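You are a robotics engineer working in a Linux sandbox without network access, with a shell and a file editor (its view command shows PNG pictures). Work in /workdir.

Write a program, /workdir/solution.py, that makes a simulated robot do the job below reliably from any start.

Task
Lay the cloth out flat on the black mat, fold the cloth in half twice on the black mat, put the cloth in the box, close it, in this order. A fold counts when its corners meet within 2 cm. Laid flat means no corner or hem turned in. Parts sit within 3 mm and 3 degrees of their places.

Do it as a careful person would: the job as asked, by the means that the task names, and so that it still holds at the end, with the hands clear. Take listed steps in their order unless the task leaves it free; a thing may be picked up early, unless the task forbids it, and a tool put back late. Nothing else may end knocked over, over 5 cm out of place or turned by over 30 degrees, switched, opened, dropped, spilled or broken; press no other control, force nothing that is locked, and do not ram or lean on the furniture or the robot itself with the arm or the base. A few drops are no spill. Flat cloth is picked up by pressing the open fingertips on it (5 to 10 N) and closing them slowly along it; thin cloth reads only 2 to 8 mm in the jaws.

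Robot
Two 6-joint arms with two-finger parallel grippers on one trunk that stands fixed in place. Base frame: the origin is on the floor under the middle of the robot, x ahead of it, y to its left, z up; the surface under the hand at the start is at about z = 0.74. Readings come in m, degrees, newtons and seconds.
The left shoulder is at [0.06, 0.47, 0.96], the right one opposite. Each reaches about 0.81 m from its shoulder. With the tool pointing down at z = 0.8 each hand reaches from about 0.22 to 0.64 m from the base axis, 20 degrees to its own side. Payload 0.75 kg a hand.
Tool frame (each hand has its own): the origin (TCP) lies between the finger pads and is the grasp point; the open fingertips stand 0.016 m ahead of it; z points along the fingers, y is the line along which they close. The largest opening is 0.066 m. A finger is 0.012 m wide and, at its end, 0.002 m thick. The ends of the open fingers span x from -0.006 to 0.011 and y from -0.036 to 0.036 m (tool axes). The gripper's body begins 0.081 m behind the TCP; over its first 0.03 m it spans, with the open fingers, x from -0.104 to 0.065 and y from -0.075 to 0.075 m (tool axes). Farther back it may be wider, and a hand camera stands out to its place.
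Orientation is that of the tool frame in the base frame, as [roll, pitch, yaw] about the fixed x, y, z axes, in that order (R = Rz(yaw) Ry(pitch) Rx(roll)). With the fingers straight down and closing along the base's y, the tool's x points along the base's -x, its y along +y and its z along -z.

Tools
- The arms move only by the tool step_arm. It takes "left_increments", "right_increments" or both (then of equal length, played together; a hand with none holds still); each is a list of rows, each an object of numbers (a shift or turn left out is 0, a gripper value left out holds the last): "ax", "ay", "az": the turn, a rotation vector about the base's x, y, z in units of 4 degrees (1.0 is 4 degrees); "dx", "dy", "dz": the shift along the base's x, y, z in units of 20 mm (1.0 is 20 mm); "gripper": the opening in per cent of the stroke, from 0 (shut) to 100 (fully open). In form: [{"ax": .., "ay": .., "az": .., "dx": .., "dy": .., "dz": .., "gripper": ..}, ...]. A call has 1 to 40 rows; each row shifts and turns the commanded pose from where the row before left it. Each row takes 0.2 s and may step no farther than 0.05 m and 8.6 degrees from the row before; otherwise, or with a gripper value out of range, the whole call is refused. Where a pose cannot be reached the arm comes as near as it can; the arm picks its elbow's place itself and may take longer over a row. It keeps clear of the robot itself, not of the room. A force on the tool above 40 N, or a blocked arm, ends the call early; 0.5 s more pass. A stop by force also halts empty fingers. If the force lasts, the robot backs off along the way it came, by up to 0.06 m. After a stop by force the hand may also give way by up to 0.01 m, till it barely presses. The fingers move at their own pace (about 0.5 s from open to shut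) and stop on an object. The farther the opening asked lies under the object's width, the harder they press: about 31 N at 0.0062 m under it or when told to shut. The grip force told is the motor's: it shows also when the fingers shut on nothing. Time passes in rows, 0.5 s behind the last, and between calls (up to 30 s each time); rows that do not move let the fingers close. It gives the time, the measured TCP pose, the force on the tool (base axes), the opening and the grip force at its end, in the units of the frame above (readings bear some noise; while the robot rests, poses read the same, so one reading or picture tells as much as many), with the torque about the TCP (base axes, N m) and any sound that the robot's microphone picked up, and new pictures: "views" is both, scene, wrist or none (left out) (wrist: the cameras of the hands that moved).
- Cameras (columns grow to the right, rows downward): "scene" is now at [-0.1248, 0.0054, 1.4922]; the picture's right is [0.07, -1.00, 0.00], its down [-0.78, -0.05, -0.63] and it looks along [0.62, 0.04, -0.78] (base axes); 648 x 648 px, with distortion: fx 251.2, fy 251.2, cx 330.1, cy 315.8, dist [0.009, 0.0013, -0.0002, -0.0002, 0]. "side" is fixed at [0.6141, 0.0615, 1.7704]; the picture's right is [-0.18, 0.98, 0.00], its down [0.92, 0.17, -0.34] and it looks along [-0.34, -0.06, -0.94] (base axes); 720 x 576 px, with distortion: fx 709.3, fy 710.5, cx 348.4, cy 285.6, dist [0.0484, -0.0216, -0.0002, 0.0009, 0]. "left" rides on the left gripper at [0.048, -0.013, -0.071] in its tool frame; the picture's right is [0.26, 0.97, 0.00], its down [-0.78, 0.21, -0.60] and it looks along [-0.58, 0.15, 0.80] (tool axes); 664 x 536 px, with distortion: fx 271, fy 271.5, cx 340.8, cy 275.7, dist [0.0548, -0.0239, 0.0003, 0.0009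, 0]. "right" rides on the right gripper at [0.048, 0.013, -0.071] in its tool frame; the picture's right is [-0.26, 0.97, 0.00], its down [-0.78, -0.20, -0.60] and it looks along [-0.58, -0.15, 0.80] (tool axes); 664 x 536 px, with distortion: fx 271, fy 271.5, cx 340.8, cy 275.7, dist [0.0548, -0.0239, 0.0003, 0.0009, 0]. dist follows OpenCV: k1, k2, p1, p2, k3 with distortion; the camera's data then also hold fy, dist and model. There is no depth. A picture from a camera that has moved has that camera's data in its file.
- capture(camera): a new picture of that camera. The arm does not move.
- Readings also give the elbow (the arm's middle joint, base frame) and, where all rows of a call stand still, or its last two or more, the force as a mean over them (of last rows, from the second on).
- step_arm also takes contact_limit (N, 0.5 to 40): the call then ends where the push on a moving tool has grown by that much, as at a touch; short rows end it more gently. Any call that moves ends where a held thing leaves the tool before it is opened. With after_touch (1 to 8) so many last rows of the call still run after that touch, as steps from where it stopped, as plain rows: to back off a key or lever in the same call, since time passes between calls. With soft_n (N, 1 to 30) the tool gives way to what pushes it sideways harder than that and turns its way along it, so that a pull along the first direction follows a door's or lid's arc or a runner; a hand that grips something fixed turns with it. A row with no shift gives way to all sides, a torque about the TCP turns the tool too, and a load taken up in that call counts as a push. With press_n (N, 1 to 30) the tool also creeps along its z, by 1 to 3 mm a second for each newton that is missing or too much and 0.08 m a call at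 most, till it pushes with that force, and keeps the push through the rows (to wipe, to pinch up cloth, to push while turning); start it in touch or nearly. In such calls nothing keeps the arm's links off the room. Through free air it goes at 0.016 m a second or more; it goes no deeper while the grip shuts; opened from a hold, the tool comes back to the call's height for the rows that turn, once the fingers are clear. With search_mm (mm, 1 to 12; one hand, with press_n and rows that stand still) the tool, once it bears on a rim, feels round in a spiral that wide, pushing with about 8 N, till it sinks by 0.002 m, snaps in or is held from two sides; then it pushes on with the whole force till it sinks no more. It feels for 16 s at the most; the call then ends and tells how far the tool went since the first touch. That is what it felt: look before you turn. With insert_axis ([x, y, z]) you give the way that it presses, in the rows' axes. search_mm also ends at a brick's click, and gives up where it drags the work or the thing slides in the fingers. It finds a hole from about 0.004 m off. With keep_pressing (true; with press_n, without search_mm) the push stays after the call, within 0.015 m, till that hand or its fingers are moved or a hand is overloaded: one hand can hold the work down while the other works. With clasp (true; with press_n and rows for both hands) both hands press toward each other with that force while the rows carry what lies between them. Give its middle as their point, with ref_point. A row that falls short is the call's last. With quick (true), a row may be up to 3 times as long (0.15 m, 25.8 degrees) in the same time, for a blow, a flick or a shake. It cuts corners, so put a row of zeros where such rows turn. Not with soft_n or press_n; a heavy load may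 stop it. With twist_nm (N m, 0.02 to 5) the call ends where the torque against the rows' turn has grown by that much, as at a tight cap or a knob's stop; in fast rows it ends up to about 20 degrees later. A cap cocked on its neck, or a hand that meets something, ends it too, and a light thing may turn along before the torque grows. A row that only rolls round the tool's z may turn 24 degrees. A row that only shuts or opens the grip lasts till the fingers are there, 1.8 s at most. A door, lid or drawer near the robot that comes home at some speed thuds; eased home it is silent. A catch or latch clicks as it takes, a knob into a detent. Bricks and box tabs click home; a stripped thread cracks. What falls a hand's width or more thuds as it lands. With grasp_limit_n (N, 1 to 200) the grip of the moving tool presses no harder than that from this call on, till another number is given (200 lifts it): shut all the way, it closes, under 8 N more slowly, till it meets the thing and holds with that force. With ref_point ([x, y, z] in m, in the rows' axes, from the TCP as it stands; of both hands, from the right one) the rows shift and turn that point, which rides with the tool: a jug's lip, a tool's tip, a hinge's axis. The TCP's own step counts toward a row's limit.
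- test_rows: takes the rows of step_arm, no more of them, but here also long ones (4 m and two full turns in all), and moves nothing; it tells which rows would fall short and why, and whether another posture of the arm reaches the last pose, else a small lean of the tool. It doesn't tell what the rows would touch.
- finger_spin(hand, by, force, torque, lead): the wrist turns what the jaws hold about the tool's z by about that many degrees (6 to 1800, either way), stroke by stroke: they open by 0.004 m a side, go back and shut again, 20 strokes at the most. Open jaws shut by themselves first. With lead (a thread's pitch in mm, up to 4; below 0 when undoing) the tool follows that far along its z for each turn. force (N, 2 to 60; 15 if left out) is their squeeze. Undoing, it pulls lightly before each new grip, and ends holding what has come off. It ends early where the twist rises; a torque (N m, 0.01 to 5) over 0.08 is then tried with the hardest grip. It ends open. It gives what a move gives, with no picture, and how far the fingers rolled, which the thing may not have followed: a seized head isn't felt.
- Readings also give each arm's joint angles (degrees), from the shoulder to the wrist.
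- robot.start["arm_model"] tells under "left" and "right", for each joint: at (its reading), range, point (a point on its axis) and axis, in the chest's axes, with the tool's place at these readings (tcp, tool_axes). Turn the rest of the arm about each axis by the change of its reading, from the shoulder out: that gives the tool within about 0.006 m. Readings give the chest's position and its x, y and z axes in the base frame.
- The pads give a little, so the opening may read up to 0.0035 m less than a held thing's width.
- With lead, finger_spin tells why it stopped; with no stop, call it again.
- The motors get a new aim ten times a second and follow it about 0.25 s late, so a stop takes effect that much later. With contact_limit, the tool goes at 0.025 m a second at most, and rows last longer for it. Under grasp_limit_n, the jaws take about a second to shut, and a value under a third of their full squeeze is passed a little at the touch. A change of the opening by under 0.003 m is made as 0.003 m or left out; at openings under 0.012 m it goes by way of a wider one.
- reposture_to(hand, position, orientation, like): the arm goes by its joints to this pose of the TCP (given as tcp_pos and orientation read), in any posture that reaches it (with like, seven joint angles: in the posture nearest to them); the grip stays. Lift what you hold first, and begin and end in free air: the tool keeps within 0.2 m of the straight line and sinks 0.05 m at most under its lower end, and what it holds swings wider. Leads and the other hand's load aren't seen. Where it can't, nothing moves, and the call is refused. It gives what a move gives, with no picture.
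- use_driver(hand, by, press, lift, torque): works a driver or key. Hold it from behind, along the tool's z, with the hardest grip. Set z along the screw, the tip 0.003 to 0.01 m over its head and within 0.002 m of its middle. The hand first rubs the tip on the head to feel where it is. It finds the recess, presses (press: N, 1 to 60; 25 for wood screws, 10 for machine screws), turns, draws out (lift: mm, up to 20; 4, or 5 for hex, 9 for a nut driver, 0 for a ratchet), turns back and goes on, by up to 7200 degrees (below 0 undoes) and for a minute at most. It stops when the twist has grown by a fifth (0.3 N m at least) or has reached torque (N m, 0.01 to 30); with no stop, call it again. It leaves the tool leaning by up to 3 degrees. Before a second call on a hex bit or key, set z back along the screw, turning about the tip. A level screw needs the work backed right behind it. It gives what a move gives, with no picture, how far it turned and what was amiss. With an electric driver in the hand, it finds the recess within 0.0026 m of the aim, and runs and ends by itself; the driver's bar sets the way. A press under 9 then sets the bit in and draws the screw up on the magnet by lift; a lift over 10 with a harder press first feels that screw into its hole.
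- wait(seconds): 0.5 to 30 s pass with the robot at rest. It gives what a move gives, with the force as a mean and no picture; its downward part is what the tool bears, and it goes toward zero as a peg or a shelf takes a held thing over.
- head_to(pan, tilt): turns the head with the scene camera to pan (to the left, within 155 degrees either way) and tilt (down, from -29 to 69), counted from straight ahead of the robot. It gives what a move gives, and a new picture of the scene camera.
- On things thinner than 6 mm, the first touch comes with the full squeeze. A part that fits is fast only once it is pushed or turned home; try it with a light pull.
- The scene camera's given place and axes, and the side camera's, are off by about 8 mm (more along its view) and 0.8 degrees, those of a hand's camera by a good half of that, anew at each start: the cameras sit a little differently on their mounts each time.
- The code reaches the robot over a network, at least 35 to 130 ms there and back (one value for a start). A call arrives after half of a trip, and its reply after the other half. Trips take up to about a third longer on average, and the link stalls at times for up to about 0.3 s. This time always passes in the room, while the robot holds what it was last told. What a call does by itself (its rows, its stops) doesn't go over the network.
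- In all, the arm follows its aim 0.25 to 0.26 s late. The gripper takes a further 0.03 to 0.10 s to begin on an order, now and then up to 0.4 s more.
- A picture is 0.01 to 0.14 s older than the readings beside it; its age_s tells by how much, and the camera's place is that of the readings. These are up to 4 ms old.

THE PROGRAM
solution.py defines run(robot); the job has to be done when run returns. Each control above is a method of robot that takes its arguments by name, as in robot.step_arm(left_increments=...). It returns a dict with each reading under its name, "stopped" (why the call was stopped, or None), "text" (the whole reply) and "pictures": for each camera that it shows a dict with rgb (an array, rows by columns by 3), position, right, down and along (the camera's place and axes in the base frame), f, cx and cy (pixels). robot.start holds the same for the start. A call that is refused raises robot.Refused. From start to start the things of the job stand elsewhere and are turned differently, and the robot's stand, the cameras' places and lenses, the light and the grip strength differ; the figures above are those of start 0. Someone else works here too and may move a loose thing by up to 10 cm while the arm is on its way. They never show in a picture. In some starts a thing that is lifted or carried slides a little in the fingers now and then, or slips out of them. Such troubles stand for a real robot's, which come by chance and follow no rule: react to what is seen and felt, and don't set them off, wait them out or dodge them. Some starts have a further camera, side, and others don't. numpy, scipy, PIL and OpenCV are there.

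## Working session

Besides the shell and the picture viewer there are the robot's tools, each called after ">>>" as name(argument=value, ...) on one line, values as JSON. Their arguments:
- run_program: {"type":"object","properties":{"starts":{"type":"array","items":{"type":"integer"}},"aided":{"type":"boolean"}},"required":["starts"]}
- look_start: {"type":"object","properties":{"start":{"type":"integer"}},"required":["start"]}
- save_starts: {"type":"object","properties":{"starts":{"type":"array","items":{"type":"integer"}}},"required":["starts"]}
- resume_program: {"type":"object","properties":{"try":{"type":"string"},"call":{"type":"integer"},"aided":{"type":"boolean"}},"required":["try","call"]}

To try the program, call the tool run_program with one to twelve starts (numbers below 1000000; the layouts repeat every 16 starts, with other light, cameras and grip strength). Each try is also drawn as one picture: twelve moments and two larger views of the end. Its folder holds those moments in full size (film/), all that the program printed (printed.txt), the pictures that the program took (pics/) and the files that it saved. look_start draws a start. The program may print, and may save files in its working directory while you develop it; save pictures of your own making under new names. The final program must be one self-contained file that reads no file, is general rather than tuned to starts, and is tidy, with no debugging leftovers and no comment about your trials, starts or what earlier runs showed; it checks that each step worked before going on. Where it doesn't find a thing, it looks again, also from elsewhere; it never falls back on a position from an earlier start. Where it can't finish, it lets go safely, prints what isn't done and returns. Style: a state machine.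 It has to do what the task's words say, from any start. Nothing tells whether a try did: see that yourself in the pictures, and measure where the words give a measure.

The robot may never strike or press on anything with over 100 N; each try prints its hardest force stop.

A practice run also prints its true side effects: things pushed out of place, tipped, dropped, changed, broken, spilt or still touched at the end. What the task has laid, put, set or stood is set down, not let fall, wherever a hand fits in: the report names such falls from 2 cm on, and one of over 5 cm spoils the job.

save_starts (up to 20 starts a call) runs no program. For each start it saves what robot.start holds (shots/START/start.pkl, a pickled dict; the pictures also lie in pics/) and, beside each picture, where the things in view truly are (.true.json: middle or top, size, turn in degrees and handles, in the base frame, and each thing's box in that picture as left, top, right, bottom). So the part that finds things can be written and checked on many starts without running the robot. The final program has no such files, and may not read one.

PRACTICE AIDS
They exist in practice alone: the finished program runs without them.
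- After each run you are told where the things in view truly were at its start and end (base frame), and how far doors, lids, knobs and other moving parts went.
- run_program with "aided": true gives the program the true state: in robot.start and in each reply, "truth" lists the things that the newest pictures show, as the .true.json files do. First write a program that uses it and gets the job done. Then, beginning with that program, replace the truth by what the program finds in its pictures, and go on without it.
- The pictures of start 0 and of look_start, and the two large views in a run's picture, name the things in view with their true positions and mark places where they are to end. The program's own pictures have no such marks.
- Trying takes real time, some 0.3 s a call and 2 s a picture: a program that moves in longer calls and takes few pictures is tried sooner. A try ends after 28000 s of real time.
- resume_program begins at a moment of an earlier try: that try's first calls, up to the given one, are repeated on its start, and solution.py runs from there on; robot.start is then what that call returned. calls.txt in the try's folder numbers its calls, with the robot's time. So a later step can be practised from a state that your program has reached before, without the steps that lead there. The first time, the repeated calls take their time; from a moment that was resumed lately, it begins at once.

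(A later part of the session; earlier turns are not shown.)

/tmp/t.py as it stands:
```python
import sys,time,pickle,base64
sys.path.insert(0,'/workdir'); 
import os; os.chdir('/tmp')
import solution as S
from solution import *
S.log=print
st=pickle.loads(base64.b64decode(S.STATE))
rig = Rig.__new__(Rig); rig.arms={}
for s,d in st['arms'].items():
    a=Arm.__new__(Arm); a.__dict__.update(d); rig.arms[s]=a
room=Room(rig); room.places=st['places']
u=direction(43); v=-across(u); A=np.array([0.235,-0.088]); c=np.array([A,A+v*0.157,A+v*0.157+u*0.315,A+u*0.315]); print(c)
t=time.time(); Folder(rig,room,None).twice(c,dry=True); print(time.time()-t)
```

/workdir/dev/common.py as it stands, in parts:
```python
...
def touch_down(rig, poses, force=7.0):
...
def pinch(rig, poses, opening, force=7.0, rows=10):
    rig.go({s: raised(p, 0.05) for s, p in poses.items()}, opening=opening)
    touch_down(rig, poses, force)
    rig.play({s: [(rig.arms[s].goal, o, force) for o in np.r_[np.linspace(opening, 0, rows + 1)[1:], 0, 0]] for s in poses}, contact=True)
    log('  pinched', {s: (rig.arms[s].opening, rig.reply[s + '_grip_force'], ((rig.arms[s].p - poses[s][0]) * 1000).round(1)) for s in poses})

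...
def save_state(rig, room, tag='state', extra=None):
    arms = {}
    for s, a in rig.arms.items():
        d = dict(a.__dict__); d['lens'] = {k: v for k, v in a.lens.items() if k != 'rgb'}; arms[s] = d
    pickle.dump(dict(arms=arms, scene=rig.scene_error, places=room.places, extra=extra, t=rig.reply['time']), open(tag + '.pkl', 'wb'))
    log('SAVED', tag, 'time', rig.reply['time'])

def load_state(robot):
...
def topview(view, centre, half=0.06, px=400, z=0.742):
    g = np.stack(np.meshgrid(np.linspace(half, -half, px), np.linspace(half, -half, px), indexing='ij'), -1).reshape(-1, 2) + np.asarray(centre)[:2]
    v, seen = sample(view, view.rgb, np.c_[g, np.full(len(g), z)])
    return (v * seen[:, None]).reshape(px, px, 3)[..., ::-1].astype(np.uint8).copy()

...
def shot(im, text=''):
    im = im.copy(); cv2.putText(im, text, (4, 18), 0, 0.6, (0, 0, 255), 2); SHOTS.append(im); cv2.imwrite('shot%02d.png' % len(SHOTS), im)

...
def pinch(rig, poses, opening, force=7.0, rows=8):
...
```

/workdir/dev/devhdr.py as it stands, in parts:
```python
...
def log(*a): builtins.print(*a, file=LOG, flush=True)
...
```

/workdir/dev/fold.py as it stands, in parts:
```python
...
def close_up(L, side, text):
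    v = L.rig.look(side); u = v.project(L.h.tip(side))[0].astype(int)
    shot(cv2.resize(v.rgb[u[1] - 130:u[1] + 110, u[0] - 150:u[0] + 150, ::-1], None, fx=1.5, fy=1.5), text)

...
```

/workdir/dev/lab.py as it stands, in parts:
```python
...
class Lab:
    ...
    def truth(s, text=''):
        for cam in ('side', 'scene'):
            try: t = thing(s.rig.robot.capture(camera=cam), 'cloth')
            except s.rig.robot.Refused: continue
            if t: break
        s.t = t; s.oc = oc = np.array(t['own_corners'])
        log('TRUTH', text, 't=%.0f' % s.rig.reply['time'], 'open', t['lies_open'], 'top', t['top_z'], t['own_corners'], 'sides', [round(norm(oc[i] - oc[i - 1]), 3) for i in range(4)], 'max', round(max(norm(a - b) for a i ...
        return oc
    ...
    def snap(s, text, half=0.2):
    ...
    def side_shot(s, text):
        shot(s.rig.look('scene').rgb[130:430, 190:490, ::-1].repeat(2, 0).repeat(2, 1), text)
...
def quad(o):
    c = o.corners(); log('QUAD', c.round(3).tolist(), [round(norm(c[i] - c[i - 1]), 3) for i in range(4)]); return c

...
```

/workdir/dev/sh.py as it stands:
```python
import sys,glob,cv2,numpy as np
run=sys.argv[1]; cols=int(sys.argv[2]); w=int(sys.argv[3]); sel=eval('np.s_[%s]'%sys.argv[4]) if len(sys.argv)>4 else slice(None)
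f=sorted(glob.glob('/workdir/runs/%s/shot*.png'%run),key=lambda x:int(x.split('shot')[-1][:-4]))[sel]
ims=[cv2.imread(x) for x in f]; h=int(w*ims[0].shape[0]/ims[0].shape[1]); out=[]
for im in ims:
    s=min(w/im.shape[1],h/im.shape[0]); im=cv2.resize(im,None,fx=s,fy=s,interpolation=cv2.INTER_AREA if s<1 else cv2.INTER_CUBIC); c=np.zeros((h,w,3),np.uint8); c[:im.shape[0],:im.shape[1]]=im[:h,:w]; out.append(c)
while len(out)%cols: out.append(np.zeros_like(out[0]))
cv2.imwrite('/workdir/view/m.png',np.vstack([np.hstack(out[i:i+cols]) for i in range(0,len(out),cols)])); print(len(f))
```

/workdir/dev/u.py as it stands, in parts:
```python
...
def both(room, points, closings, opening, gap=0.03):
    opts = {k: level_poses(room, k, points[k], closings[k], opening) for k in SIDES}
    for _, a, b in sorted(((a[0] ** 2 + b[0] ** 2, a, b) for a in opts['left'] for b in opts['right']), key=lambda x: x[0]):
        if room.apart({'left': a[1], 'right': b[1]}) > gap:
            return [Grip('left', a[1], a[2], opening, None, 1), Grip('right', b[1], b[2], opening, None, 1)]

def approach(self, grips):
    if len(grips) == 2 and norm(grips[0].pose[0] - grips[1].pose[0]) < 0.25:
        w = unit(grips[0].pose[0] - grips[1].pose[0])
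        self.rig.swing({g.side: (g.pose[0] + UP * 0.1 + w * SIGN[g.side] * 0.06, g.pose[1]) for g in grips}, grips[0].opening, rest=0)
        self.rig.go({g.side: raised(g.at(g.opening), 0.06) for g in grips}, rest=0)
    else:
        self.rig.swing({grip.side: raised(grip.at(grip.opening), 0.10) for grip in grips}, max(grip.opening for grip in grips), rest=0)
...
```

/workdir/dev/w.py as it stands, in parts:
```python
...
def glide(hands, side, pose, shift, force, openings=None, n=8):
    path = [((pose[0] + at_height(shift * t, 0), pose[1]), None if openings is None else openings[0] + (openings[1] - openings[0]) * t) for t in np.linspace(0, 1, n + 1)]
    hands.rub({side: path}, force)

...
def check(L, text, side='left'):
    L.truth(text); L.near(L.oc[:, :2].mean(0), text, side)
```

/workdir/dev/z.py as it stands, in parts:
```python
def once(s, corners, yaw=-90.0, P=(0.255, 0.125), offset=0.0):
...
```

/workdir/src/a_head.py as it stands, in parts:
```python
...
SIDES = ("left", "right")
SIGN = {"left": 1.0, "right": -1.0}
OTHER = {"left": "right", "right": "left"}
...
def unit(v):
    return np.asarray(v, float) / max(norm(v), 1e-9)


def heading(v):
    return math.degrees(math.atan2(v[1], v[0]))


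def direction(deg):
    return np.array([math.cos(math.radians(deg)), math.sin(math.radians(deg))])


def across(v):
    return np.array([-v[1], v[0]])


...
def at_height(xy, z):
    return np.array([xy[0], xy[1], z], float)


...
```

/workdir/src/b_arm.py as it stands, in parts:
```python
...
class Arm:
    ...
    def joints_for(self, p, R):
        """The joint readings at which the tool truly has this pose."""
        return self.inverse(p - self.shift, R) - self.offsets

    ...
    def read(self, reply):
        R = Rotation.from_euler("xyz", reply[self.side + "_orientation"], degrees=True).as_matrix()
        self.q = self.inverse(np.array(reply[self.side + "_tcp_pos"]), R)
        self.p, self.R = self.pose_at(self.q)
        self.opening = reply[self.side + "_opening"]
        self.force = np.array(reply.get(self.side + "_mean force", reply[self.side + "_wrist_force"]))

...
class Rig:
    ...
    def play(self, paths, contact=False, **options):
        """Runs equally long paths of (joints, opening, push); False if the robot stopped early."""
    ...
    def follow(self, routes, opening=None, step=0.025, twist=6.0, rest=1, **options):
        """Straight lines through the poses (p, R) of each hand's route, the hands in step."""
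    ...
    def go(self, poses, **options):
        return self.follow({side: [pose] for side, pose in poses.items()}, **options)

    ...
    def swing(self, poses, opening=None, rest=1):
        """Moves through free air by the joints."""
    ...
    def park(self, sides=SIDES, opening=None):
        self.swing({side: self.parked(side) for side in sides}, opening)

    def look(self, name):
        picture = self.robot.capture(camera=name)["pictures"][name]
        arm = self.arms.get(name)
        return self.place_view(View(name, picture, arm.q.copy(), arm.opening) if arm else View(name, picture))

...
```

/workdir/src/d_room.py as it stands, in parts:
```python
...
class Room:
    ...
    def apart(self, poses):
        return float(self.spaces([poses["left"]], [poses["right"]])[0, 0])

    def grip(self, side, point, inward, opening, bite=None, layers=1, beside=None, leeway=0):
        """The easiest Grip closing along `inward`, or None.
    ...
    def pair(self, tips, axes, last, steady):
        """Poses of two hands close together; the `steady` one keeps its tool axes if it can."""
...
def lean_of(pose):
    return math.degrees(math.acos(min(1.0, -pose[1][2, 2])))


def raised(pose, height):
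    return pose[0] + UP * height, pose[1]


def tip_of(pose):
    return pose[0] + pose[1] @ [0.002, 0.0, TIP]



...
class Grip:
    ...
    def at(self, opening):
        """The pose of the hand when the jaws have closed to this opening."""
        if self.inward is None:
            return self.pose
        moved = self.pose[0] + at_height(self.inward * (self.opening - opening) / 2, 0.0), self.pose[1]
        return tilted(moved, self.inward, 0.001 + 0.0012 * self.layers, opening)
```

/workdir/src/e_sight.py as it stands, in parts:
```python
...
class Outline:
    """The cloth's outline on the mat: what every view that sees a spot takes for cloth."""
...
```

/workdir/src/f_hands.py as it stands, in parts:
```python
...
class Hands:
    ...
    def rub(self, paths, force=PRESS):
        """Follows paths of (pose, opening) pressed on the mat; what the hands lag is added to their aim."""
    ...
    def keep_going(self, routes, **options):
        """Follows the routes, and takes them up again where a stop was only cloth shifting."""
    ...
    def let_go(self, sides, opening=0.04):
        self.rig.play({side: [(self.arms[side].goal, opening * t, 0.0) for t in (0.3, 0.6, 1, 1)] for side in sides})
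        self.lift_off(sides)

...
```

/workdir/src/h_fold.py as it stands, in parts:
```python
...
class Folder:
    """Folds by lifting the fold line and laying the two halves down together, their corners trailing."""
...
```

```bash
cd /workdir; dev/lg runs/047_start7/log.txt; python3 dev/sh.py 047_start7 3 450
```

```text
TRUTH f1 t=507 open 0.5 top 0.757 [[0.49, 0.111, 0.741], [0.484, 0.116, 0.741], [0.244, -0.089, 0.744], [0.254, -0.098, 0.741]] sides [0.315, 0.008, 0.316, 0.014] max 0.317
 plan 177 447 0 12 [[12, 28], [36, 0], [44, 0], [44, 0], [44, 6], [20, 28], [12, 36], [20, 44]]
 plan -3 447 0 12 [[12, 12], [12, 0], [20, 0], [20, 0], [20, 6], [12, 28], [20, 36], [12, 44]]
 rub {'right': [-2.1, 1.7, -1.0, 0.0286, 10]}
 STOP t=522 stopped in row 2 (right hand): the held thing left the tool; the commanded pose is now the measured one
 rub {'right': [2.1, -0.5, -1.1, 0.0026, 3]}
 rub {'right': [2.1, -0.5, -1.1, 0.0026, 5]}
 PINCH {'right': (0.0026, 0)}
 rub {'left': [0.9, 1.8, 1.0, 0.0307, 7]}
 rub {'left': [0.7, 1.9, 0.1, 0.0029, 5]}
 rub {'left': [0.9, 0.7, 0.5, 0.0029, 5]}
 PINCH {'left': (0.0019, 12)}
TRUTH A held t=545 open 0.45 top 0.779 [[0.489, 0.11, 0.741], [0.48, 0.112, 0.741], [0.262, -0.089, 0.753], [0.273, -0.1, 0.741]] sides [0.301, 0.009, 0.297, 0.02] max 0.302
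TRUTH apex t=549 open 0.27 top 0.877 [[0.489, 0.11, 0.741], [0.48, 0.112, 0.741], [0.367, 0.01, 0.851], [0.396, -0.037, 0.779]] sides [0.178, 0.009, 0.188, 0.091] max 0.192
TRUTH over t=558 open 0.21 top 0.775 [[0.489, 0.11, 0.741], [0.478, 0.116, 0.741], [0.483, 0.102, 0.751], [0.458, -0.001, 0.75]] sides [0.116, 0.013, 0.018, 0.106] max 0.119
TRUTH fold2 t=572 open 0.21 top 0.775 [[0.489, 0.111, 0.741], [0.486, 0.111, 0.741], [0.477, 0.103, 0.75], [0.458, -0.004, 0.748]] sides [0.119, 0.003, 0.015, 0.109] max 0.119
TRUTH T t=574 open 0.21 top 0.775 [[0.489, 0.111, 0.741], [0.486, 0.111, 0.741], [0.477, 0.103, 0.75], [0.458, -0.004, 0.748]] sides [0.119, 0.003, 0.015, 0.109] max 0.119
SAVED f2 time 583.3
6
```

View /workdir/view/m.png

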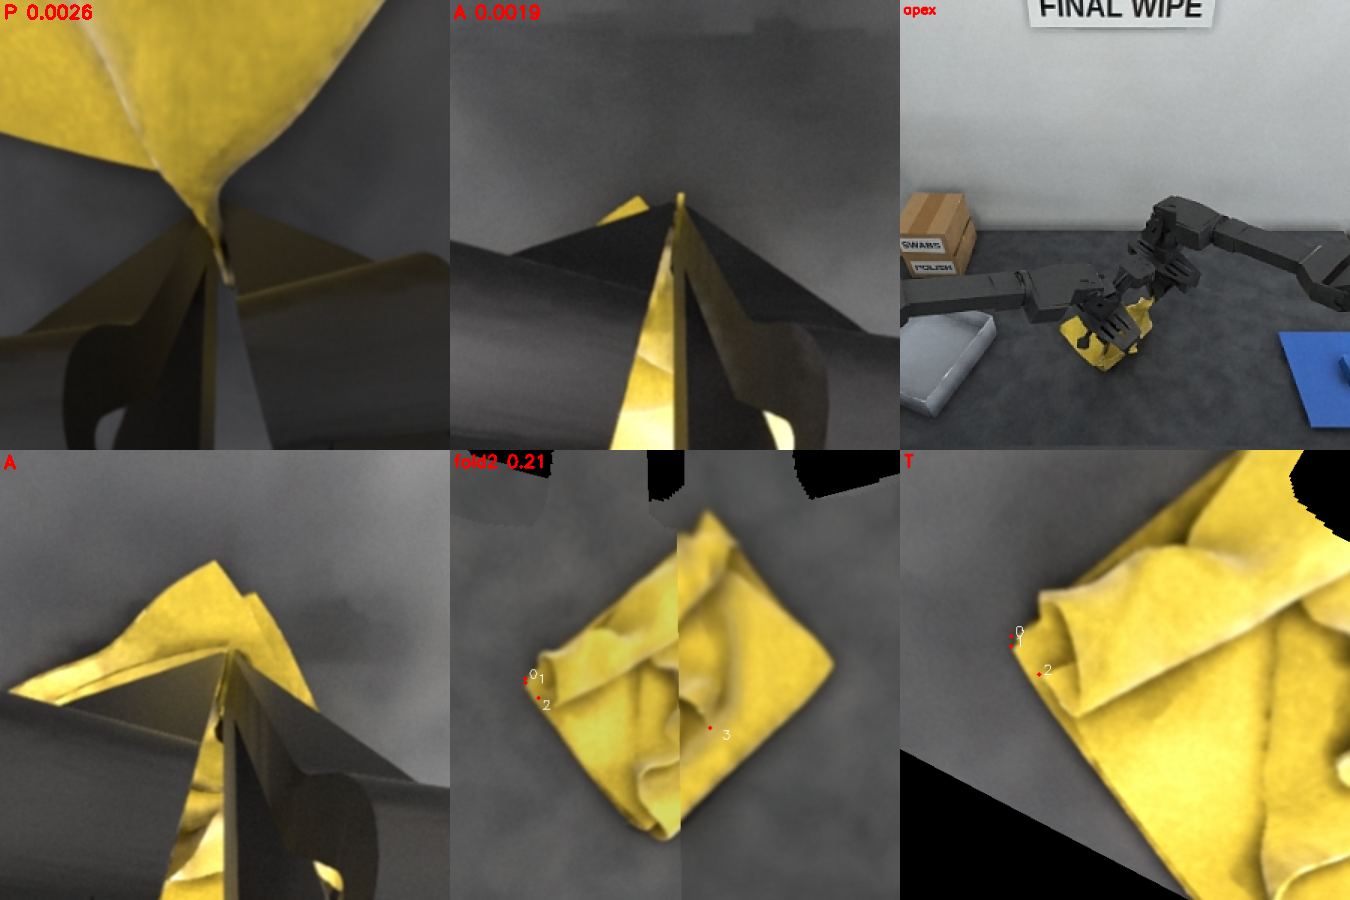

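```bash
cd /workdir; for r in 027 028 029 030 037 038 039 042 043 044; do echo == $r; grep -hE "TRUTH|PINCH|grips" runs/${r}_start7/log.txt | cut -c1-215; done
```

```text
== 027
TRUTH begin t=432 open 1.0 top 0.755 [[0.583, 0.026, 0.749], [0.288, 0.015, 0.741], [0.281, -0.295, 0.741], [0.591, -0.28, 0.754]] sides [0.306, 0.295, 0.31, 0.311] max 0.441
  PINCH {'left': (0.0019, 3), 'right': (0.0029, 0)}
TRUTH hang1 t=466 open 0.12 top 0.936 [[0.27, 0.064, 0.786], [0.252, 0.062, 0.787], [0.243, -0.248, 0.778], [0.261, -0.242, 0.78]] sides [0.306, 0.018, 0.31, 0.019] max 0.313
TRUTH fold1 t=477 open 0.5 top 0.756 [[0.303, 0.069, 0.741], [0.298, 0.065, 0.741], [0.293, -0.25, 0.742], [0.294, -0.246, 0.741]] sides [0.315, 0.006, 0.315, 0.004] max 0.319
  PINCH {'right': (0.0017, 0)}
  PINCH {'left': (0.0024, 12)}
TRUTH fold2 [0.0024, 0.0017] t=521 open 0.12 top 0.932 [[0.491, 0.034, 0.784], [0.49, 0.035, 0.807], [0.446, 0.008, 0.776], [0.472, 0.013, 0.777]] sides [0.029, 0.023, 0.06, 0.026] max 0.06
TRUTH fold2 [0.0024, 0.0017] t=526 open 0.25 top 0.771 [[0.447, 0.039, 0.741], [0.439, 0.036, 0.744], [0.407, 0.036, 0.743], [0.409, 0.034, 0.744]] sides [0.038, 0.009, 0.032, 0.003] max 0.04
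TRUTH fold2 t=535 open 0.26 top 0.775 [[0.447, 0.039, 0.741], [0.44, 0.036, 0.744], [0.408, 0.036, 0.743], [0.41, 0.034, 0.744]] sides [0.037, 0.008, 0.032, 0.003] max 0.039
  PINCH {'left': (0.0034, 15)}
TRUTH hang 0.0031 t=559 open 0.1 top 1.062 [[0.371, -0.007, 0.863], [0.372, 0.001, 0.88], [0.337, -0.004, 0.875], [0.355, 0.014, 0.88]] sides [0.031, 0.019, 0.036, 0.026] max 0.036
TRUTH over t=566 open 0.1 top 0.986 [[0.534, 0.322, 0.797], [0.546, 0.324, 0.815], [0.49, 0.338, 0.812], [0.51, 0.341, 0.817]] sides [0.037, 0.022, 0.058, 0.021] max 0.058
TRUTH box t=577 open 0.24 top 0.79 [[0.542, 0.24, 0.745], [0.537, 0.23, 0.749], [0.448, 0.342, 0.751], [0.472, 0.324, 0.762]] sides [0.111, 0.012, 0.143, 0.032] max 0.143
== 028
TRUTH fold1 t=484 open 0.5 top 0.756 [[0.303, 0.069, 0.741], [0.298, 0.065, 0.741], [0.293, -0.25, 0.742], [0.294, -0.246, 0.741]] sides [0.315, 0.006, 0.315, 0.004] max 0.319
  PINCH {'right': (0.0019, 0)}
  PINCH {'left': (0.0029, 12)}
TRUTH fold2 [0.0029, 0.0019] t=529 open 0.13 top 0.936 [[0.313, 0.03, 0.783], [0.312, 0.037, 0.81], [0.233, 0.005, 0.791], [0.245, 0.014, 0.796]] sides [0.071, 0.028, 0.087, 0.016] max 0.087
TRUTH fold2 [0.0029, 0.0019] t=531 open 0.15 top 0.895 [[0.324, 0.023, 0.743], [0.328, 0.03, 0.764], [0.242, 0.002, 0.746], [0.253, 0.011, 0.749]] sides [0.072, 0.022, 0.092, 0.015] max 0.092
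TRUTH fold2 [0.0029, 0.0019] t=534 open 0.13 top 0.887 [[0.368, 0.033, 0.748], [0.394, 0.037, 0.758], [0.328, -0.002, 0.741], [0.351, 0.013, 0.742]] sides [0.027, 0.028, 0.079, 0.027] max 0.079
TRUTH fold2 [0.0029, 0.0019] t=538 open 0.25 top 0.777 [[0.402, 0.038, 0.747], [0.43, 0.042, 0.751], [0.373, 0.007, 0.741], [0.396, 0.022, 0.741]] sides [0.018, 0.029, 0.068, 0.027] max 0.068
TRUTH fold2 t=552 open 0.25 top 0.782 [[0.402, 0.038, 0.747], [0.429, 0.042, 0.751], [0.37, 0.008, 0.741], [0.396, 0.023, 0.741]] sides [0.017, 0.028, 0.069, 0.03] max 0.069
  PINCH {'left': (0.0, 0)}
TRUTH box t=578 open 0.25 top 0.782 [[0.402, 0.037, 0.749], [0.43, 0.041, 0.752], [0.371, 0.007, 0.741], [0.398, 0.021, 0.741]] sides [0.018, 0.028, 0.069, 0.03] max 0.069
== 029
TRUTH begin t=432 open 1.0 top 0.755 [[0.583, 0.026, 0.749], [0.288, 0.015, 0.741], [0.281, -0.295, 0.741], [0.591, -0.28, 0.754]] sides [0.306, 0.295, 0.31, 0.311] max 0.441
  PINCH {'left': (0.0, 3), 'right': (0.0024, 0)}
TRUTH fold1 t=459 open 0.2 top 1.019 [[0.442, -0.355, 0.747], [0.292, -0.309, 0.741], [0.298, -0.448, 0.867], [0.297, -0.469, 0.875]] sides [0.225, 0.157, 0.188, 0.022] max 0.225
== 030
TRUTH begin t=432 open 1.0 top 0.755 [[0.583, 0.026, 0.749], [0.288, 0.015, 0.741], [0.281, -0.295, 0.741], [0.591, -0.28, 0.754]] sides [0.306, 0.295, 0.31, 0.311] max 0.441
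  PINCH {'left': (0.0024, 3), 'right': (0.0024, 0)}
TRUTH hang1 t=467 open 0.1 top 0.936 [[0.283, -0.098, 0.786], [0.27, -0.12, 0.789], [0.537, -0.277, 0.778], [0.54, -0.261, 0.78]] sides [0.304, 0.026, 0.31, 0.016] max 0.311
TRUTH fold1 t=479 open 0.5 top 0.756 [[0.291, -0.066, 0.741], [0.292, -0.072, 0.741], [0.563, -0.233, 0.742], [0.562, -0.227, 0.741]] sides [0.315, 0.006, 0.315, 0.006] max 0.319
== 037
TRUTH fold1 t=484 open 0.5 top 0.756 [[0.303, 0.069, 0.741], [0.298, 0.065, 0.741], [0.293, -0.25, 0.742], [0.294, -0.246, 0.741]] sides [0.315, 0.006, 0.315, 0.004] max 0.319
  PINCH {'right': (0.0029, 18)}
TRUTH held t=509 open 0.45 top 0.775 [[0.33, 0.049, 0.761], [0.334, 0.052, 0.749], [0.289, -0.239, 0.747], [0.295, -0.246, 0.741]] sides [0.298, 0.013, 0.294, 0.011] max 0.301
TRUTH apex t=513 open 0.3 top 0.871 [[0.32, -0.097, 0.863], [0.32, -0.08, 0.859], [0.29, -0.239, 0.747], [0.295, -0.246, 0.741]] sides [0.194, 0.017, 0.197, 0.01] max 0.205
TRUTH above t=516 open 0.24 top 0.806 [[0.315, -0.224, 0.795], [0.312, -0.208, 0.797], [0.29, -0.24, 0.744], [0.294, -0.246, 0.741]] sides [0.062, 0.016, 0.066, 0.008] max 0.07
TRUTH over t=518 open 0.24 top 0.788 [[0.316, -0.228, 0.778], [0.31, -0.212, 0.778], [0.291, -0.24, 0.751], [0.294, -0.246, 0.741]] sides [0.047, 0.017, 0.043, 0.012] max 0.053
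TRUTH open t=520 open 0.25 top 0.789 [[0.318, -0.237, 0.764], [0.305, -0.22, 0.775], [0.29, -0.24, 0.745], [0.294, -0.246, 0.741]] sides [0.034, 0.024, 0.039, 0.008] max 0.044
TRUTH fold2 t=526 open 0.25 top 0.792 [[0.313, -0.244, 0.752], [0.315, -0.255, 0.774], [0.29, -0.24, 0.744], [0.294, -0.246, 0.741]] sides [0.022, 0.025, 0.042, 0.008] max 0.042
== 038
TRUTH fold1 t=484 open 0.5 top 0.756 [[0.303, 0.069, 0.741], [0.298, 0.065, 0.741], [0.293, -0.25, 0.742], [0.294, -0.246, 0.741]] sides [0.315, 0.006, 0.315, 0.004] max 0.319
  PINCH {'right': (0.006, 0)}
  PINCH {'left': (0.0024, 6)}
TRUTH fold2 [0.0024, 0.0019] t=532 open 0.11 top 0.961 [[0.501, 0.045, 0.845], [0.51, 0.038, 0.853], [0.49, 0.061, 0.816], [0.495, 0.05, 0.808]] sides [0.038, 0.014, 0.048, 0.014] max 0.049
TRUTH fold2 [0.0024, 0.0019] t=537 open 0.25 top 0.778 [[0.432, 0.032, 0.743], [0.426, 0.02, 0.747], [0.404, 0.051, 0.745], [0.43, 0.042, 0.743]] sides [0.01, 0.014, 0.038, 0.028] max 0.038
TRUTH fold2 t=546 open 0.27 top 0.773 [[0.432, 0.032, 0.743], [0.427, 0.02, 0.746], [0.404, 0.051, 0.744], [0.431, 0.042, 0.742]] sides [0.01, 0.013, 0.039, 0.029] max 0.039
== 039
TRUTH fold1 t=484 open 0.5 top 0.756 [[0.303, 0.069, 0.741], [0.298, 0.065, 0.741], [0.293, -0.25, 0.742], [0.294, -0.246, 0.741]] sides [0.315, 0.006, 0.315, 0.004] max 0.319
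  PINCH {'right': (0.0019, 0)}
  PINCH {'left': (0.0012, 6)}
TRUTH fold2 [0.001, 0.0019] t=533 open 0.14 top 0.954 [[0.49, -0.094, 0.741], [0.486, 0.011, 0.834], [0.47, 0.025, 0.772], [0.44, -0.056, 0.741]] sides [0.063, 0.14, 0.066, 0.092] max 0.14
TRUTH fold2 [0.001, 0.0019] t=538 open 0.28 top 0.778 [[0.481, -0.104, 0.742], [0.412, 0.001, 0.741], [0.406, 0.006, 0.752], [0.434, -0.063, 0.741]] sides [0.062, 0.126, 0.013, 0.075] max 0.134
TRUTH fold2 t=553 open 0.28 top 0.77 [[0.482, -0.105, 0.741], [0.413, 0.001, 0.742], [0.406, 0.005, 0.752], [0.433, -0.063, 0.741]] sides [0.065, 0.126, 0.013, 0.074] max 0.134
== 042
TRUTH fold1 t=509 open 0.5 top 0.759 [[0.577, 0.092, 0.741], [0.571, 0.107, 0.741], [0.258, 0.115, 0.746], [0.262, 0.114, 0.741]] sides [0.316, 0.016, 0.313, 0.006] max 0.32
TRUTH dragged t=531 open 0.49 top 0.757 [[0.577, 0.092, 0.741], [0.566, 0.107, 0.741], [0.263, 0.117, 0.748], [0.263, 0.114, 0.741]] sides [0.315, 0.019, 0.303, 0.008] max 0.315
grips [(-2, 0), (178, 0)] 0.0
  PINCH {'right': (0.0019, 0)}
  PINCH {'left': (0.0, 0)}
TRUTH fold2 t=581 open 0.48 top 0.765 [[0.577, 0.087, 0.741], [0.558, 0.094, 0.741], [0.269, 0.105, 0.749], [0.263, 0.106, 0.741]] sides [0.315, 0.02, 0.289, 0.01] max 0.315
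TRUTH T t=586 open 0.48 top 0.765 [[0.577, 0.087, 0.741], [0.558, 0.094, 0.741], [0.269, 0.105, 0.749], [0.263, 0.106, 0.741]] sides [0.315, 0.02, 0.289, 0.01] max 0.315
== 043
grips [(178, 6, array([ -44.,   56.,   70.,   -5.,   51., -124.])), (-2, 6, array([ 50.,  65.,  52.,   3.,  58., 141.]))] 0.03033456614240862
  PINCH {'left': (0.0019, 6), 'right': (0.0019, 6)}
TRUTH held t=564 open 0.46 top 0.786 [[0.577, 0.088, 0.741], [0.552, 0.102, 0.741], [0.286, 0.1, 0.749], [0.267, 0.096, 0.741]] sides [0.31, 0.029, 0.266, 0.021] max 0.31
TRUTH fold2 [0.0019, 0.0019] t=570 open 0.11 top 0.955 [[0.485, 0.013, 0.742], [0.518, 0.099, 0.803], [0.529, 0.091, 0.799], [0.482, -0.017, 0.741]] sides [0.03, 0.11, 0.014, 0.131] max 0.136
TRUTH fold2 [0.0019, 0.0019] t=575 open 0.3 top 0.796 [[0.482, -0.009, 0.741], [0.432, 0.104, 0.741], [0.43, 0.084, 0.742], [0.455, -0.03, 0.741]] sides [0.034, 0.124, 0.02, 0.117] max 0.136
TRUTH fold2 t=584 open 0.33 top 0.79 [[0.482, -0.009, 0.741], [0.432, 0.104, 0.741], [0.43, 0.085, 0.741], [0.455, -0.03, 0.741]] sides [0.034, 0.124, 0.019, 0.118] max 0.136
TRUTH T t=586 open 0.33 top 0.79 [[0.482, -0.009, 0.741], [0.432, 0.104, 0.741], [0.43, 0.085, 0.741], [0.455, -0.03, 0.741]] sides [0.034, 0.124, 0.019, 0.118] max 0.136
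== 044
TRUTH flat t=456 open 1.0 top 0.755 [[0.583, 0.026, 0.749], [0.288, 0.015, 0.741], [0.281, -0.295, 0.741], [0.591, -0.28, 0.754]] sides [0.306, 0.295, 0.31, 0.311] max 0.441
  PINCH {'left': (0.0019, 3), 'right': (0.0024, 0)}
TRUTH hang1 t=489 open 0.14 top 0.94 [[0.566, 0.197, 0.77], [0.576, 0.213, 0.809], [0.268, 0.245, 0.794], [0.264, 0.195, 0.789]] sides [0.303, 0.043, 0.31, 0.05] max 0.313
TRUTH fold1 t=502 open 0.51 top 0.756 [[0.567, 0.153, 0.741], [0.578, 0.117, 0.741], [0.268, 0.141, 0.754], [0.254, 0.135, 0.741]] sides [0.314, 0.038, 0.311, 0.02] max 0.324
grips [(181, 3, array([ -41.,   53.,   76.,   -2.,   50., -126.])), (1, 3, array([ 52.,  74.,  34.,   1.,  70., 142.]))] 0.03176685658629412
  PINCH {'left': (0.0026, 3), 'right': (0.0072, 3)}
TRUTH held t=533 open 0.45 top 0.793 [[0.542, 0.161, 0.741], [0.561, 0.122, 0.741], [0.303, 0.153, 0.746], [0.27, 0.14, 0.741]] sides [0.273, 0.043, 0.26, 0.036] max 0.292
TRUTH fold2 [0.0024, 0.0019] t=538 open 0.12 top 0.949 [[0.513, 0.142, 0.807], [0.545, 0.095, 0.788], [0.506, 0.153, 0.811], [0.518, 0.144, 0.78]] sides [0.028, 0.06, 0.074, 0.034] max 0.074
TRUTH fold2 [0.0024, 0.0019] t=544 open 0.25 top 0.776 [[0.417, 0.165, 0.741], [0.451, 0.109, 0.741], [0.405, 0.167, 0.743], [0.441, 0.152, 0.742]] sides [0.027, 0.066, 0.074, 0.039] max 0.074
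TRUTH fold2 t=553 open 0.27 top 0.775 [[0.418, 0.166, 0.741], [0.451, 0.109, 0.741], [0.405, 0.167, 0.743], [0.441, 0.152, 0.743]] sides [0.027, 0.066, 0.074, 0.039] max 0.074
TRUTH T t=556 open 0.27 top 0.775 [[0.418, 0.166, 0.741], [0.451, 0.109, 0.741], [0.405, 0.167, 0.743], [0.441, 0.152, 0.743]] sides [0.027, 0.066, 0.074, 0.039] max 0.074
```

```bash
cd /workdir; cat dev/sh2.py; python3 dev/sh2.py 6 300 ':' 043 044 038
```

```text
import sys,glob,cv2,numpy as np
cols,W=int(sys.argv[1]),int(sys.argv[2]); sl=eval('np.s_[%s]'%sys.argv[3]); F=[]
for r in sys.argv[4:]:
    for d in sorted(glob.glob('/workdir/runs/%s_*'%r),key=lambda d:int(d.split('start')[1])): F+=sorted(glob.glob(d+'/shot*.png'))[sl]
I=[cv2.resize(cv2.imread(f),(W,W),interpolation=cv2.INTER_AREA) for f in F]
while len(I)%cols: I.append(np.zeros((W,W,3),np.uint8))
cv2.imwrite('/workdir/view/m.png',np.vstack([np.hstack(I[i:i+cols]) for i in range(0,len(I),cols)])); print(len(F))
20
```

View /workdir/view/m.png

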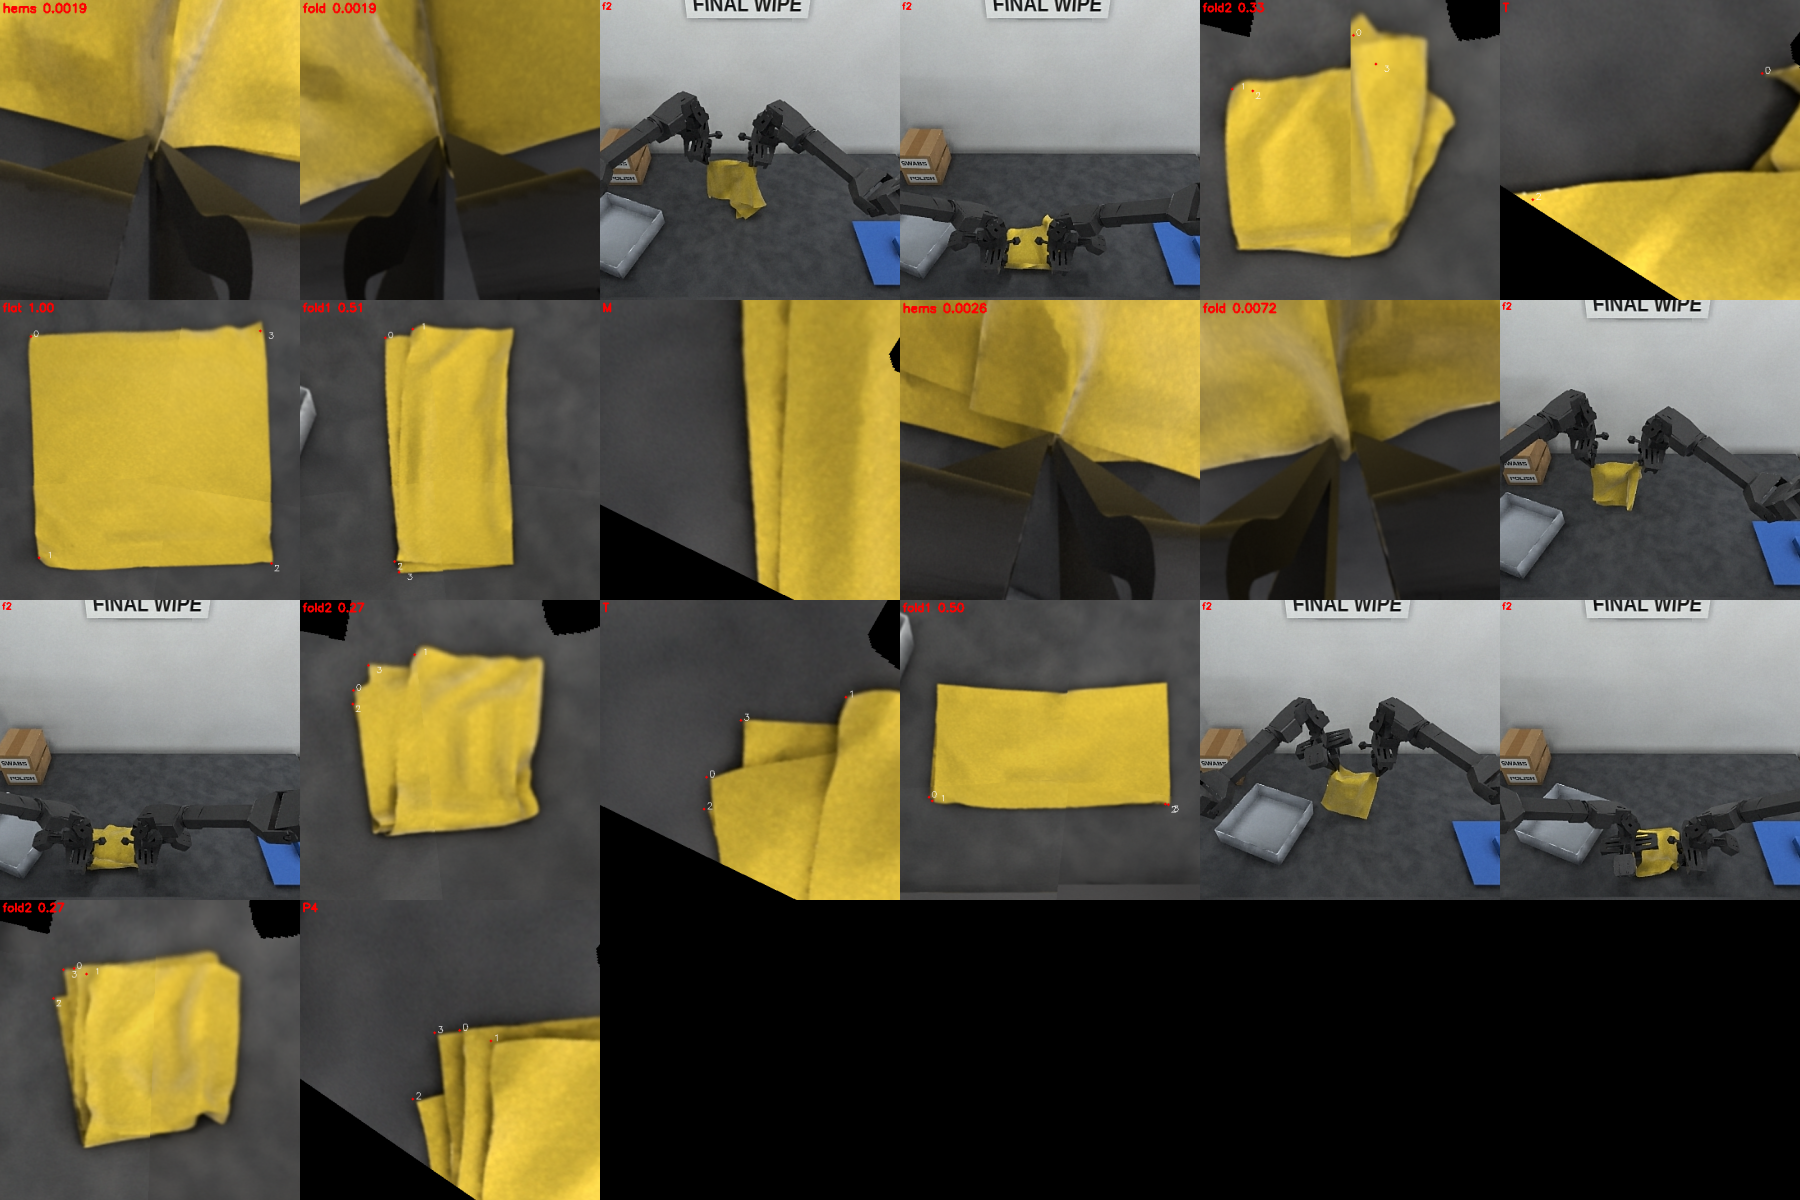

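```bash
cd /workdir; cat > dev/e29.py <<'E'
def trial(L, side, g, force, text, lift=0.04):
    h, rig = L.h, L.rig
    h.approach([g]); rig.play({side: [(rig.arms[side].goal, g.opening, 0.0)]})
    h.touch_down({side: g.at(g.opening)}, force); log('z', (rig.arms[side].p - g.at(g.opening)[0]) * 1000, rig.arms[side].force)
    h.rub({side: [(g.at(o), o) for o in np.linspace(g.opening, 0.0, 13)]}, force)
    h.keep_going({side: [raised(g.at(0.0), lift)]}, step=0.01)
    L.truth('%s %.4f' % (text, rig.arms[side].opening)); L.close_up(side, text)
    rig.go({side: raised(g.at(0.0), 0.008)}, step=0.01); h.let_go([side])

def run(robot):
    global JOB
    rig, room, c = load_state(robot); JOB = L = Lab(rig, room); oc = L.truth('f1')[:, :2]
    for side, p, out, force in (('right', oc[2], direction(-135), 26.0), ('left', oc[1], direction(135), 18.0)):
        rig.park([OTHER[side]])
        g = room.grip(side, p - out * 0.04, out, 0.05)
        trial(L, side, g, force, 'flat %d' % force)
    rig.park(['left'])
    for y, force in ((-0.14, 26.0), (-0.04, 3.0)):
        g = room.grip('right', np.array([0.315, y]), direction(90), 0.05)
        trial(L, 'right', g, force, 'edge %d' % force, 0.06)
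E
dev/mkr.sh 027_start7 f1 dev/lab.py dev/z.py dev/w.py dev/v.py dev/u.py dev/t.py dev/e29.py
```

```text
time 479.8
282 479.8 s step_arm
built
```

>>> resume_program(try="027_start7", call=284, aided=true)

```text
start 7: the program ran to its end; ended at 588 s after 72 calls; force stops 2, the hardest at 45 N; side effects: none; picture: runs/048_start7/film.png
truly, at the start (base frame, m): cloth middle [0.44, -0.002, 0.765], its own corners [[0.339, 0.046, 0.741], [0.424, -0.017, 0.741], [0.452, -0.08, 0.758], [0.436, 0.087, 0.741]], 22% lying open; black mat top [0.483, -0.02, 0.74], turned -90.0 degrees; box top [0.452, 0.231, 0.744], turned 157.0 degrees; cloth box middle [0.452, 0.231, 0.77], turned 157.0 degrees; box lid middle [0.443, -0.403, 0.759], turned -180.0 degrees
truly, at the end (base frame, m): cloth middle [0.353, -0.095, 0.745], its own corners [[0.305, 0.066, 0.741], [0.272, -0.018, 0.741], [0.293, -0.201, 0.743], [0.296, -0.245, 0.741]], 48% lying open; black mat top [0.483, -0.02, 0.74], turned -90.0 degrees; box top [0.452, 0.231, 0.744], turned 157.0 degrees; cloth box middle [0.452, 0.231, 0.77], turned 157.0 degrees; box lid middle [0.358, -0.471, 0.759], turned -180.0 degrees
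```

```bash
cd /workdir; cut -c1-220 runs/048_start7/log.txt; python3 dev/sh.py 048_start7 4 400
```

```text
TRUTH f1 t=481 open 0.5 top 0.756 [[0.303, 0.069, 0.741], [0.298, 0.065, 0.741], [0.293, -0.25, 0.742], [0.294, -0.246, 0.741]] sides [0.315, 0.006, 0.315, 0.004] max 0.319
z [ 0.7633 -0.6244  2.622 ] [ 6.6  3.7 34.2]
   STOP t=493 stopped in row 2 (right hand): the force on the tool passed its limit at 45 N (the readings are from after the stop); the commanded pose is now the me
    rub {'right': [0.3, 1.5, -2.9, 0.0324, 24]}
   STOP t=496 stopped in row 4 (right hand): the held thing left the tool; the commanded pose is now the measured one
    rub {'right': [1.5, 2.0, -2.8, 0.0156, 26]}
   STOP t=499 stopped in row 2 (right hand): the held thing left the tool; the commanded pose is now the measured one
    rub {'right': [0.2, 0.3, -2.8, 0.0022, 22]}
    rub {'right': [0.1, 0.2, -2.8, 0.0022, 22]}
TRUTH flat 26 0.0022 t=502 open 0.47 top 0.79 [[0.304, 0.069, 0.741], [0.289, 0.044, 0.741], [0.322, -0.232, 0.767], [0.296, -0.244, 0.741]] sides [0.313, 0.029, 0.279, 0.039] max 0.313
z [-0.7724  0.6482 -0.2413] [-0.2 -1.8 28.6]
   STOP t=521 stopped in row 4 (left hand): the held thing left the tool; the commanded pose is now the measured one
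    rub {'left': [-1.0, 1.1, -0.3, 0.0317, 8]}
    rub {'left': [1.6, -1.8, -0.4, 0.0163, 5]}
    rub {'left': [1.0, -1.4, -0.4, 0.0022, 12]}
    rub {'left': [0.7, -1.1, -0.4, 0.0022, 14]}
TRUTH flat 18 0.0022 t=528 open 0.47 top 0.807 [[0.306, 0.066, 0.741], [0.302, 0.039, 0.803], [0.32, -0.226, 0.743], [0.295, -0.245, 0.741]] sides [0.311, 0.068, 0.272, 0.031] max 0.311
z [ 0.2113 -0.3613  2.754 ] [ 6.1  4.3 33.9]
   STOP t=544 stopped in row 2 (right hand): the force on the tool passed its limit at 42 N (the readings are from after the stop); the commanded pose is now the me
    rub {'right': [-0.8, 1.6, -2.7, 0.0334, 21]}
    rub {'right': [-0.7, 1.6, -2.6, 0.0161, 24]}
    rub {'right': [-0.7, 1.9, -2.6, 0.0043, 26]}
    rub {'right': [-0.8, 1.8, -2.6, 0.0043, 24]}
TRUTH edge 26 0.0024 t=556 open 0.48 top 0.822 [[0.305, 0.066, 0.741], [0.278, 0.033, 0.741], [0.293, -0.193, 0.745], [0.296, -0.245, 0.741]] sides [0.311, 0.043, 0.227, 0.052] max 0.311
z [2.3444 3.348  3.1103] [-4.5 -5.6  8.5]
    rub {'right': [-0.9, -0.6, -3.2, 0.0317, 1]}
    rub {'right': [-0.0, -0.2, -3.2, 0.0158, 2]}
    rub {'right': [0.6, -0.3, -3.2, 0.0024, 1]}
    rub {'right': [0.5, -0.2, -3.3, 0.0024, 1]}
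TRUTH edge 3 0.0024 t=582 open 0.47 top 0.81 [[0.305, 0.066, 0.741], [0.273, -0.017, 0.741], [0.293, -0.201, 0.743], [0.296, -0.245, 0.741]] sides [0.311, 0.089, 0.185, 0.044] max 0.311
4
```

View /workdir/view/m.png

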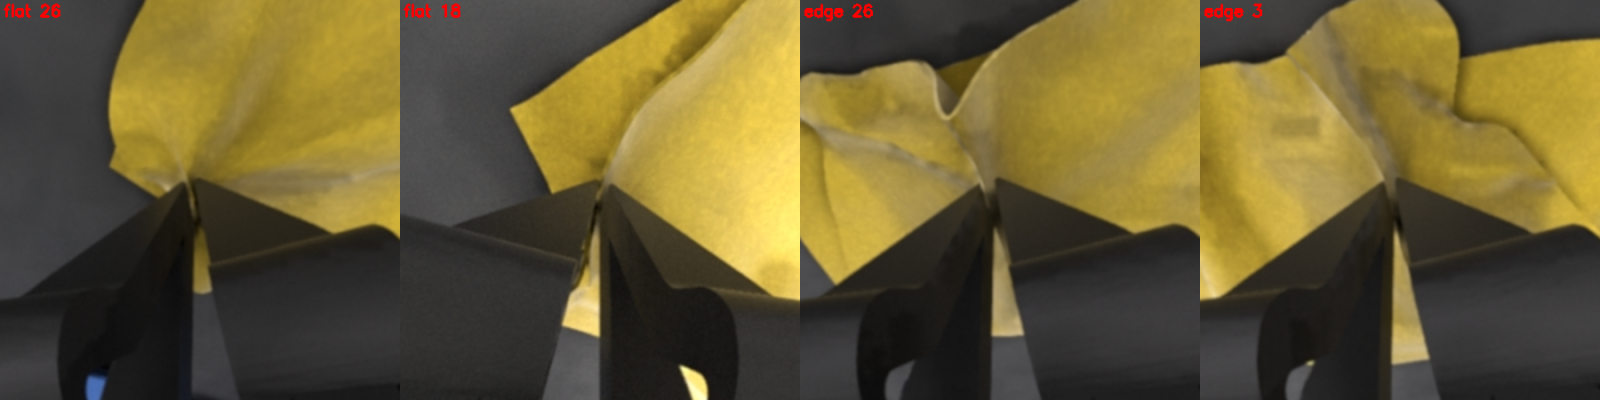

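```bash
cd /workdir; cat > dev/s.py <<'E'
def twice(self, c, retreat=0.018, inset=-0.002, fin=0.003, opening=0.04, start=0.05, end=-0.16, dry=False, slack=0.0):
    """c: near left, near right, far right, far left; the open edge is near"""
    hands, room, rig = self.hands, self.room, self.rig
    M, C = (c[0] + c[1]) / 2, (c[2] + c[3]) / 2
    along = unit(c[0] + c[3] - c[1] - c[2]); line = -across(along)
    C = M + line * ((C - M) @ line)
    pts = {'left': M + line * inset, 'right': C - line * fin}
    grips = both(room, pts, {k: heading(along) for k in SIDES}, opening)
    log('grips', [(round(g.closing), round(lean_of(g.pose)), rig.arms[g.side].joints_for(*g.pose).round()) for g in grips], room.apart({g.side: g.pose for g in grips}))
    tips = {g.side: tip_of(g.pose) for g in grips}; axes = {g.side: g.pose[1] for g in grips}
    middle = (tips["left"] + tips["right"]) / 2
    sgn = np.sign(end - start)
    way = [at_height(middle, 0.79), at_height(middle, 0.93), np.array([middle[0], start, 0.93])]
    way += [np.array([middle[0], y, z]) for y, z in ((start + sgn * 0.015, 0.89), (end - sgn * 0.07, 0.785), (end - sgn * 0.035, 0.76), (end, 0.753))]
    route = [{g.side: g.pose for g in grips}]
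    for point in way:
        route.append(room.pair({side: point + (tips[side] - middle) * [1 - slack, 1 - slack, 0] for side in SIDES}, axes, route[-1], steady="left"))
    log('  leans', [[round(lean_of(b[k])) for k in SIDES] for b in route])
    if dry: return
    if retreat:
        rig.park(['right'])
        pose = (grips[0].pose[0] + at_height(line * (0.011 - inset), 0), grips[0].pose[1])
        rig.swing({'left': raised(pose, 0.08)}, opening); hands.touch_down({'left': pose}, 5.0)
        glide(hands, 'left', pose, line * retreat, 5.0, n=4)
        rig.follow({'left': [raised(hands.pose('left'), 0.02), (pose[0] + at_height(-line * 0.03, 0.05), pose[1])]}, step=0.01)
        shot(topview(rig.look('left'), M, 0.06, 450, 0.743), 'retreat'); JOB.truth('retreat')
    if not hands.pinch(grips, lift=0.025): hands.let_go(SIDES); return False
    JOB.close_up('left', 'hems %.4f' % rig.arms['left'].opening); JOB.close_up('right', 'fold %.4f' % rig.arms['right'].opening); JOB.truth('held')
    for part in (route[1:4], route[4:6], route[6:]):
        hands.keep_going({side: [poses[side] for poses in part] for side in SIDES}, step=0.015, twist=4.0, rest=3)
        JOB.truth('fold2 %s' % [rig.arms[k].opening for k in SIDES]); JOB.side_shot('f2')
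    hands.let_go(SIDES, 0.035)
    rig.go({k: (hands.pose(k)[0] + [0, SIGN[k] * 0.08, 0.03], hands.pose(k)[1]) for k in SIDES}, rest=0)
    return True
Folder.twice = twice
E
cat > dev/e30.py <<'E'
def run(robot):
    global JOB
    rig, room, c = load_state(robot); JOB = L = Lab(rig, room); F = Folder(rig, room, L.h); L.snap('f1')
    c = quad(Outline(L.views, 0.003)); rig.park()
    F.twice(c); L.snap('fold2', 0.14); check(L, 'T'); rig.park(); save_state(rig, room, 'f2')
E
dev/mkr.sh 027_start7 f1 dev/lab.py dev/z.py dev/w.py dev/v.py dev/u.py dev/s.py dev/e30.py
cat > /tmp/t2.py <<'E'
exec(open('/tmp/t.py').read().split('u=direction(43)')[0])
c=np.array([[0.298,0.068],[0.293,-0.249],[0.452,-0.25],[0.457,0.066]])
Folder(rig,room,None).twice(c,dry=True)
E
python3 /tmp/t2.py
```

```text
time 479.8
282 479.8 s step_arm
built
grips [(89, 24, array([-75.,  75.,  35.,  26.,  66., -79.])), (89, 0, array([44., 65., 51., -1., 63., 46.]))] 0.05869738432982514
  leans [[24, 0], [24, 0], [24, 0], [24, 28], [24, 20], [24, 0], [21, 0], [26, 0]]
```

```bash
cd /workdir; cat > dev/e30.py <<'E'
def run(robot):
    global JOB
    rig, room, _ = load_state(robot); JOB = L = Lab(rig, room); F = Folder(rig, room, L.h); L.snap('flat')
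    F.once(quad(Outline(L.views)), yaw=0.0, P=(0.26, -0.178)); L.snap('fold1')
    c = quad(Outline(L.views, 0.003))
    rig.park(); save_state(rig, room, 'f1', c)
    F.twice(c, start=0.11, end=-0.13); L.snap('fold2', 0.14); check(L, 'T'); rig.park(); save_state(rig, room, 'f2')
E
dev/mkr.sh 035_start7 flat dev/lab.py dev/z.py dev/w.py dev/v.py dev/u.py dev/s.py dev/e30.py
cat > /tmp/t2.py <<'E'
exec(open('/tmp/t.py').read().split('u=direction(43)')[0])
c=np.array([[0.27,0.138],[0.27,-0.178],[0.428,-0.178],[0.428,0.138]])
Folder(rig,room,None).twice(c,dry=True,start=0.11,end=-0.13)
E
python3 /tmp/t2.py
```

```text
time 451.8
270 451.8 s step_arm
271 451.8 s capture
built
grips [(90, 15, array([-73.,  59.,  64.,  19.,  54., -78.])), (90, 0, array([51., 75., 32., -1., 73., 52.]))] 0.035105299293388466
  leans [[15, 0], [15, 0], [15, 6], [15, 36], [15, 28], [15, 0], [15, 0], [19, 0]]
```

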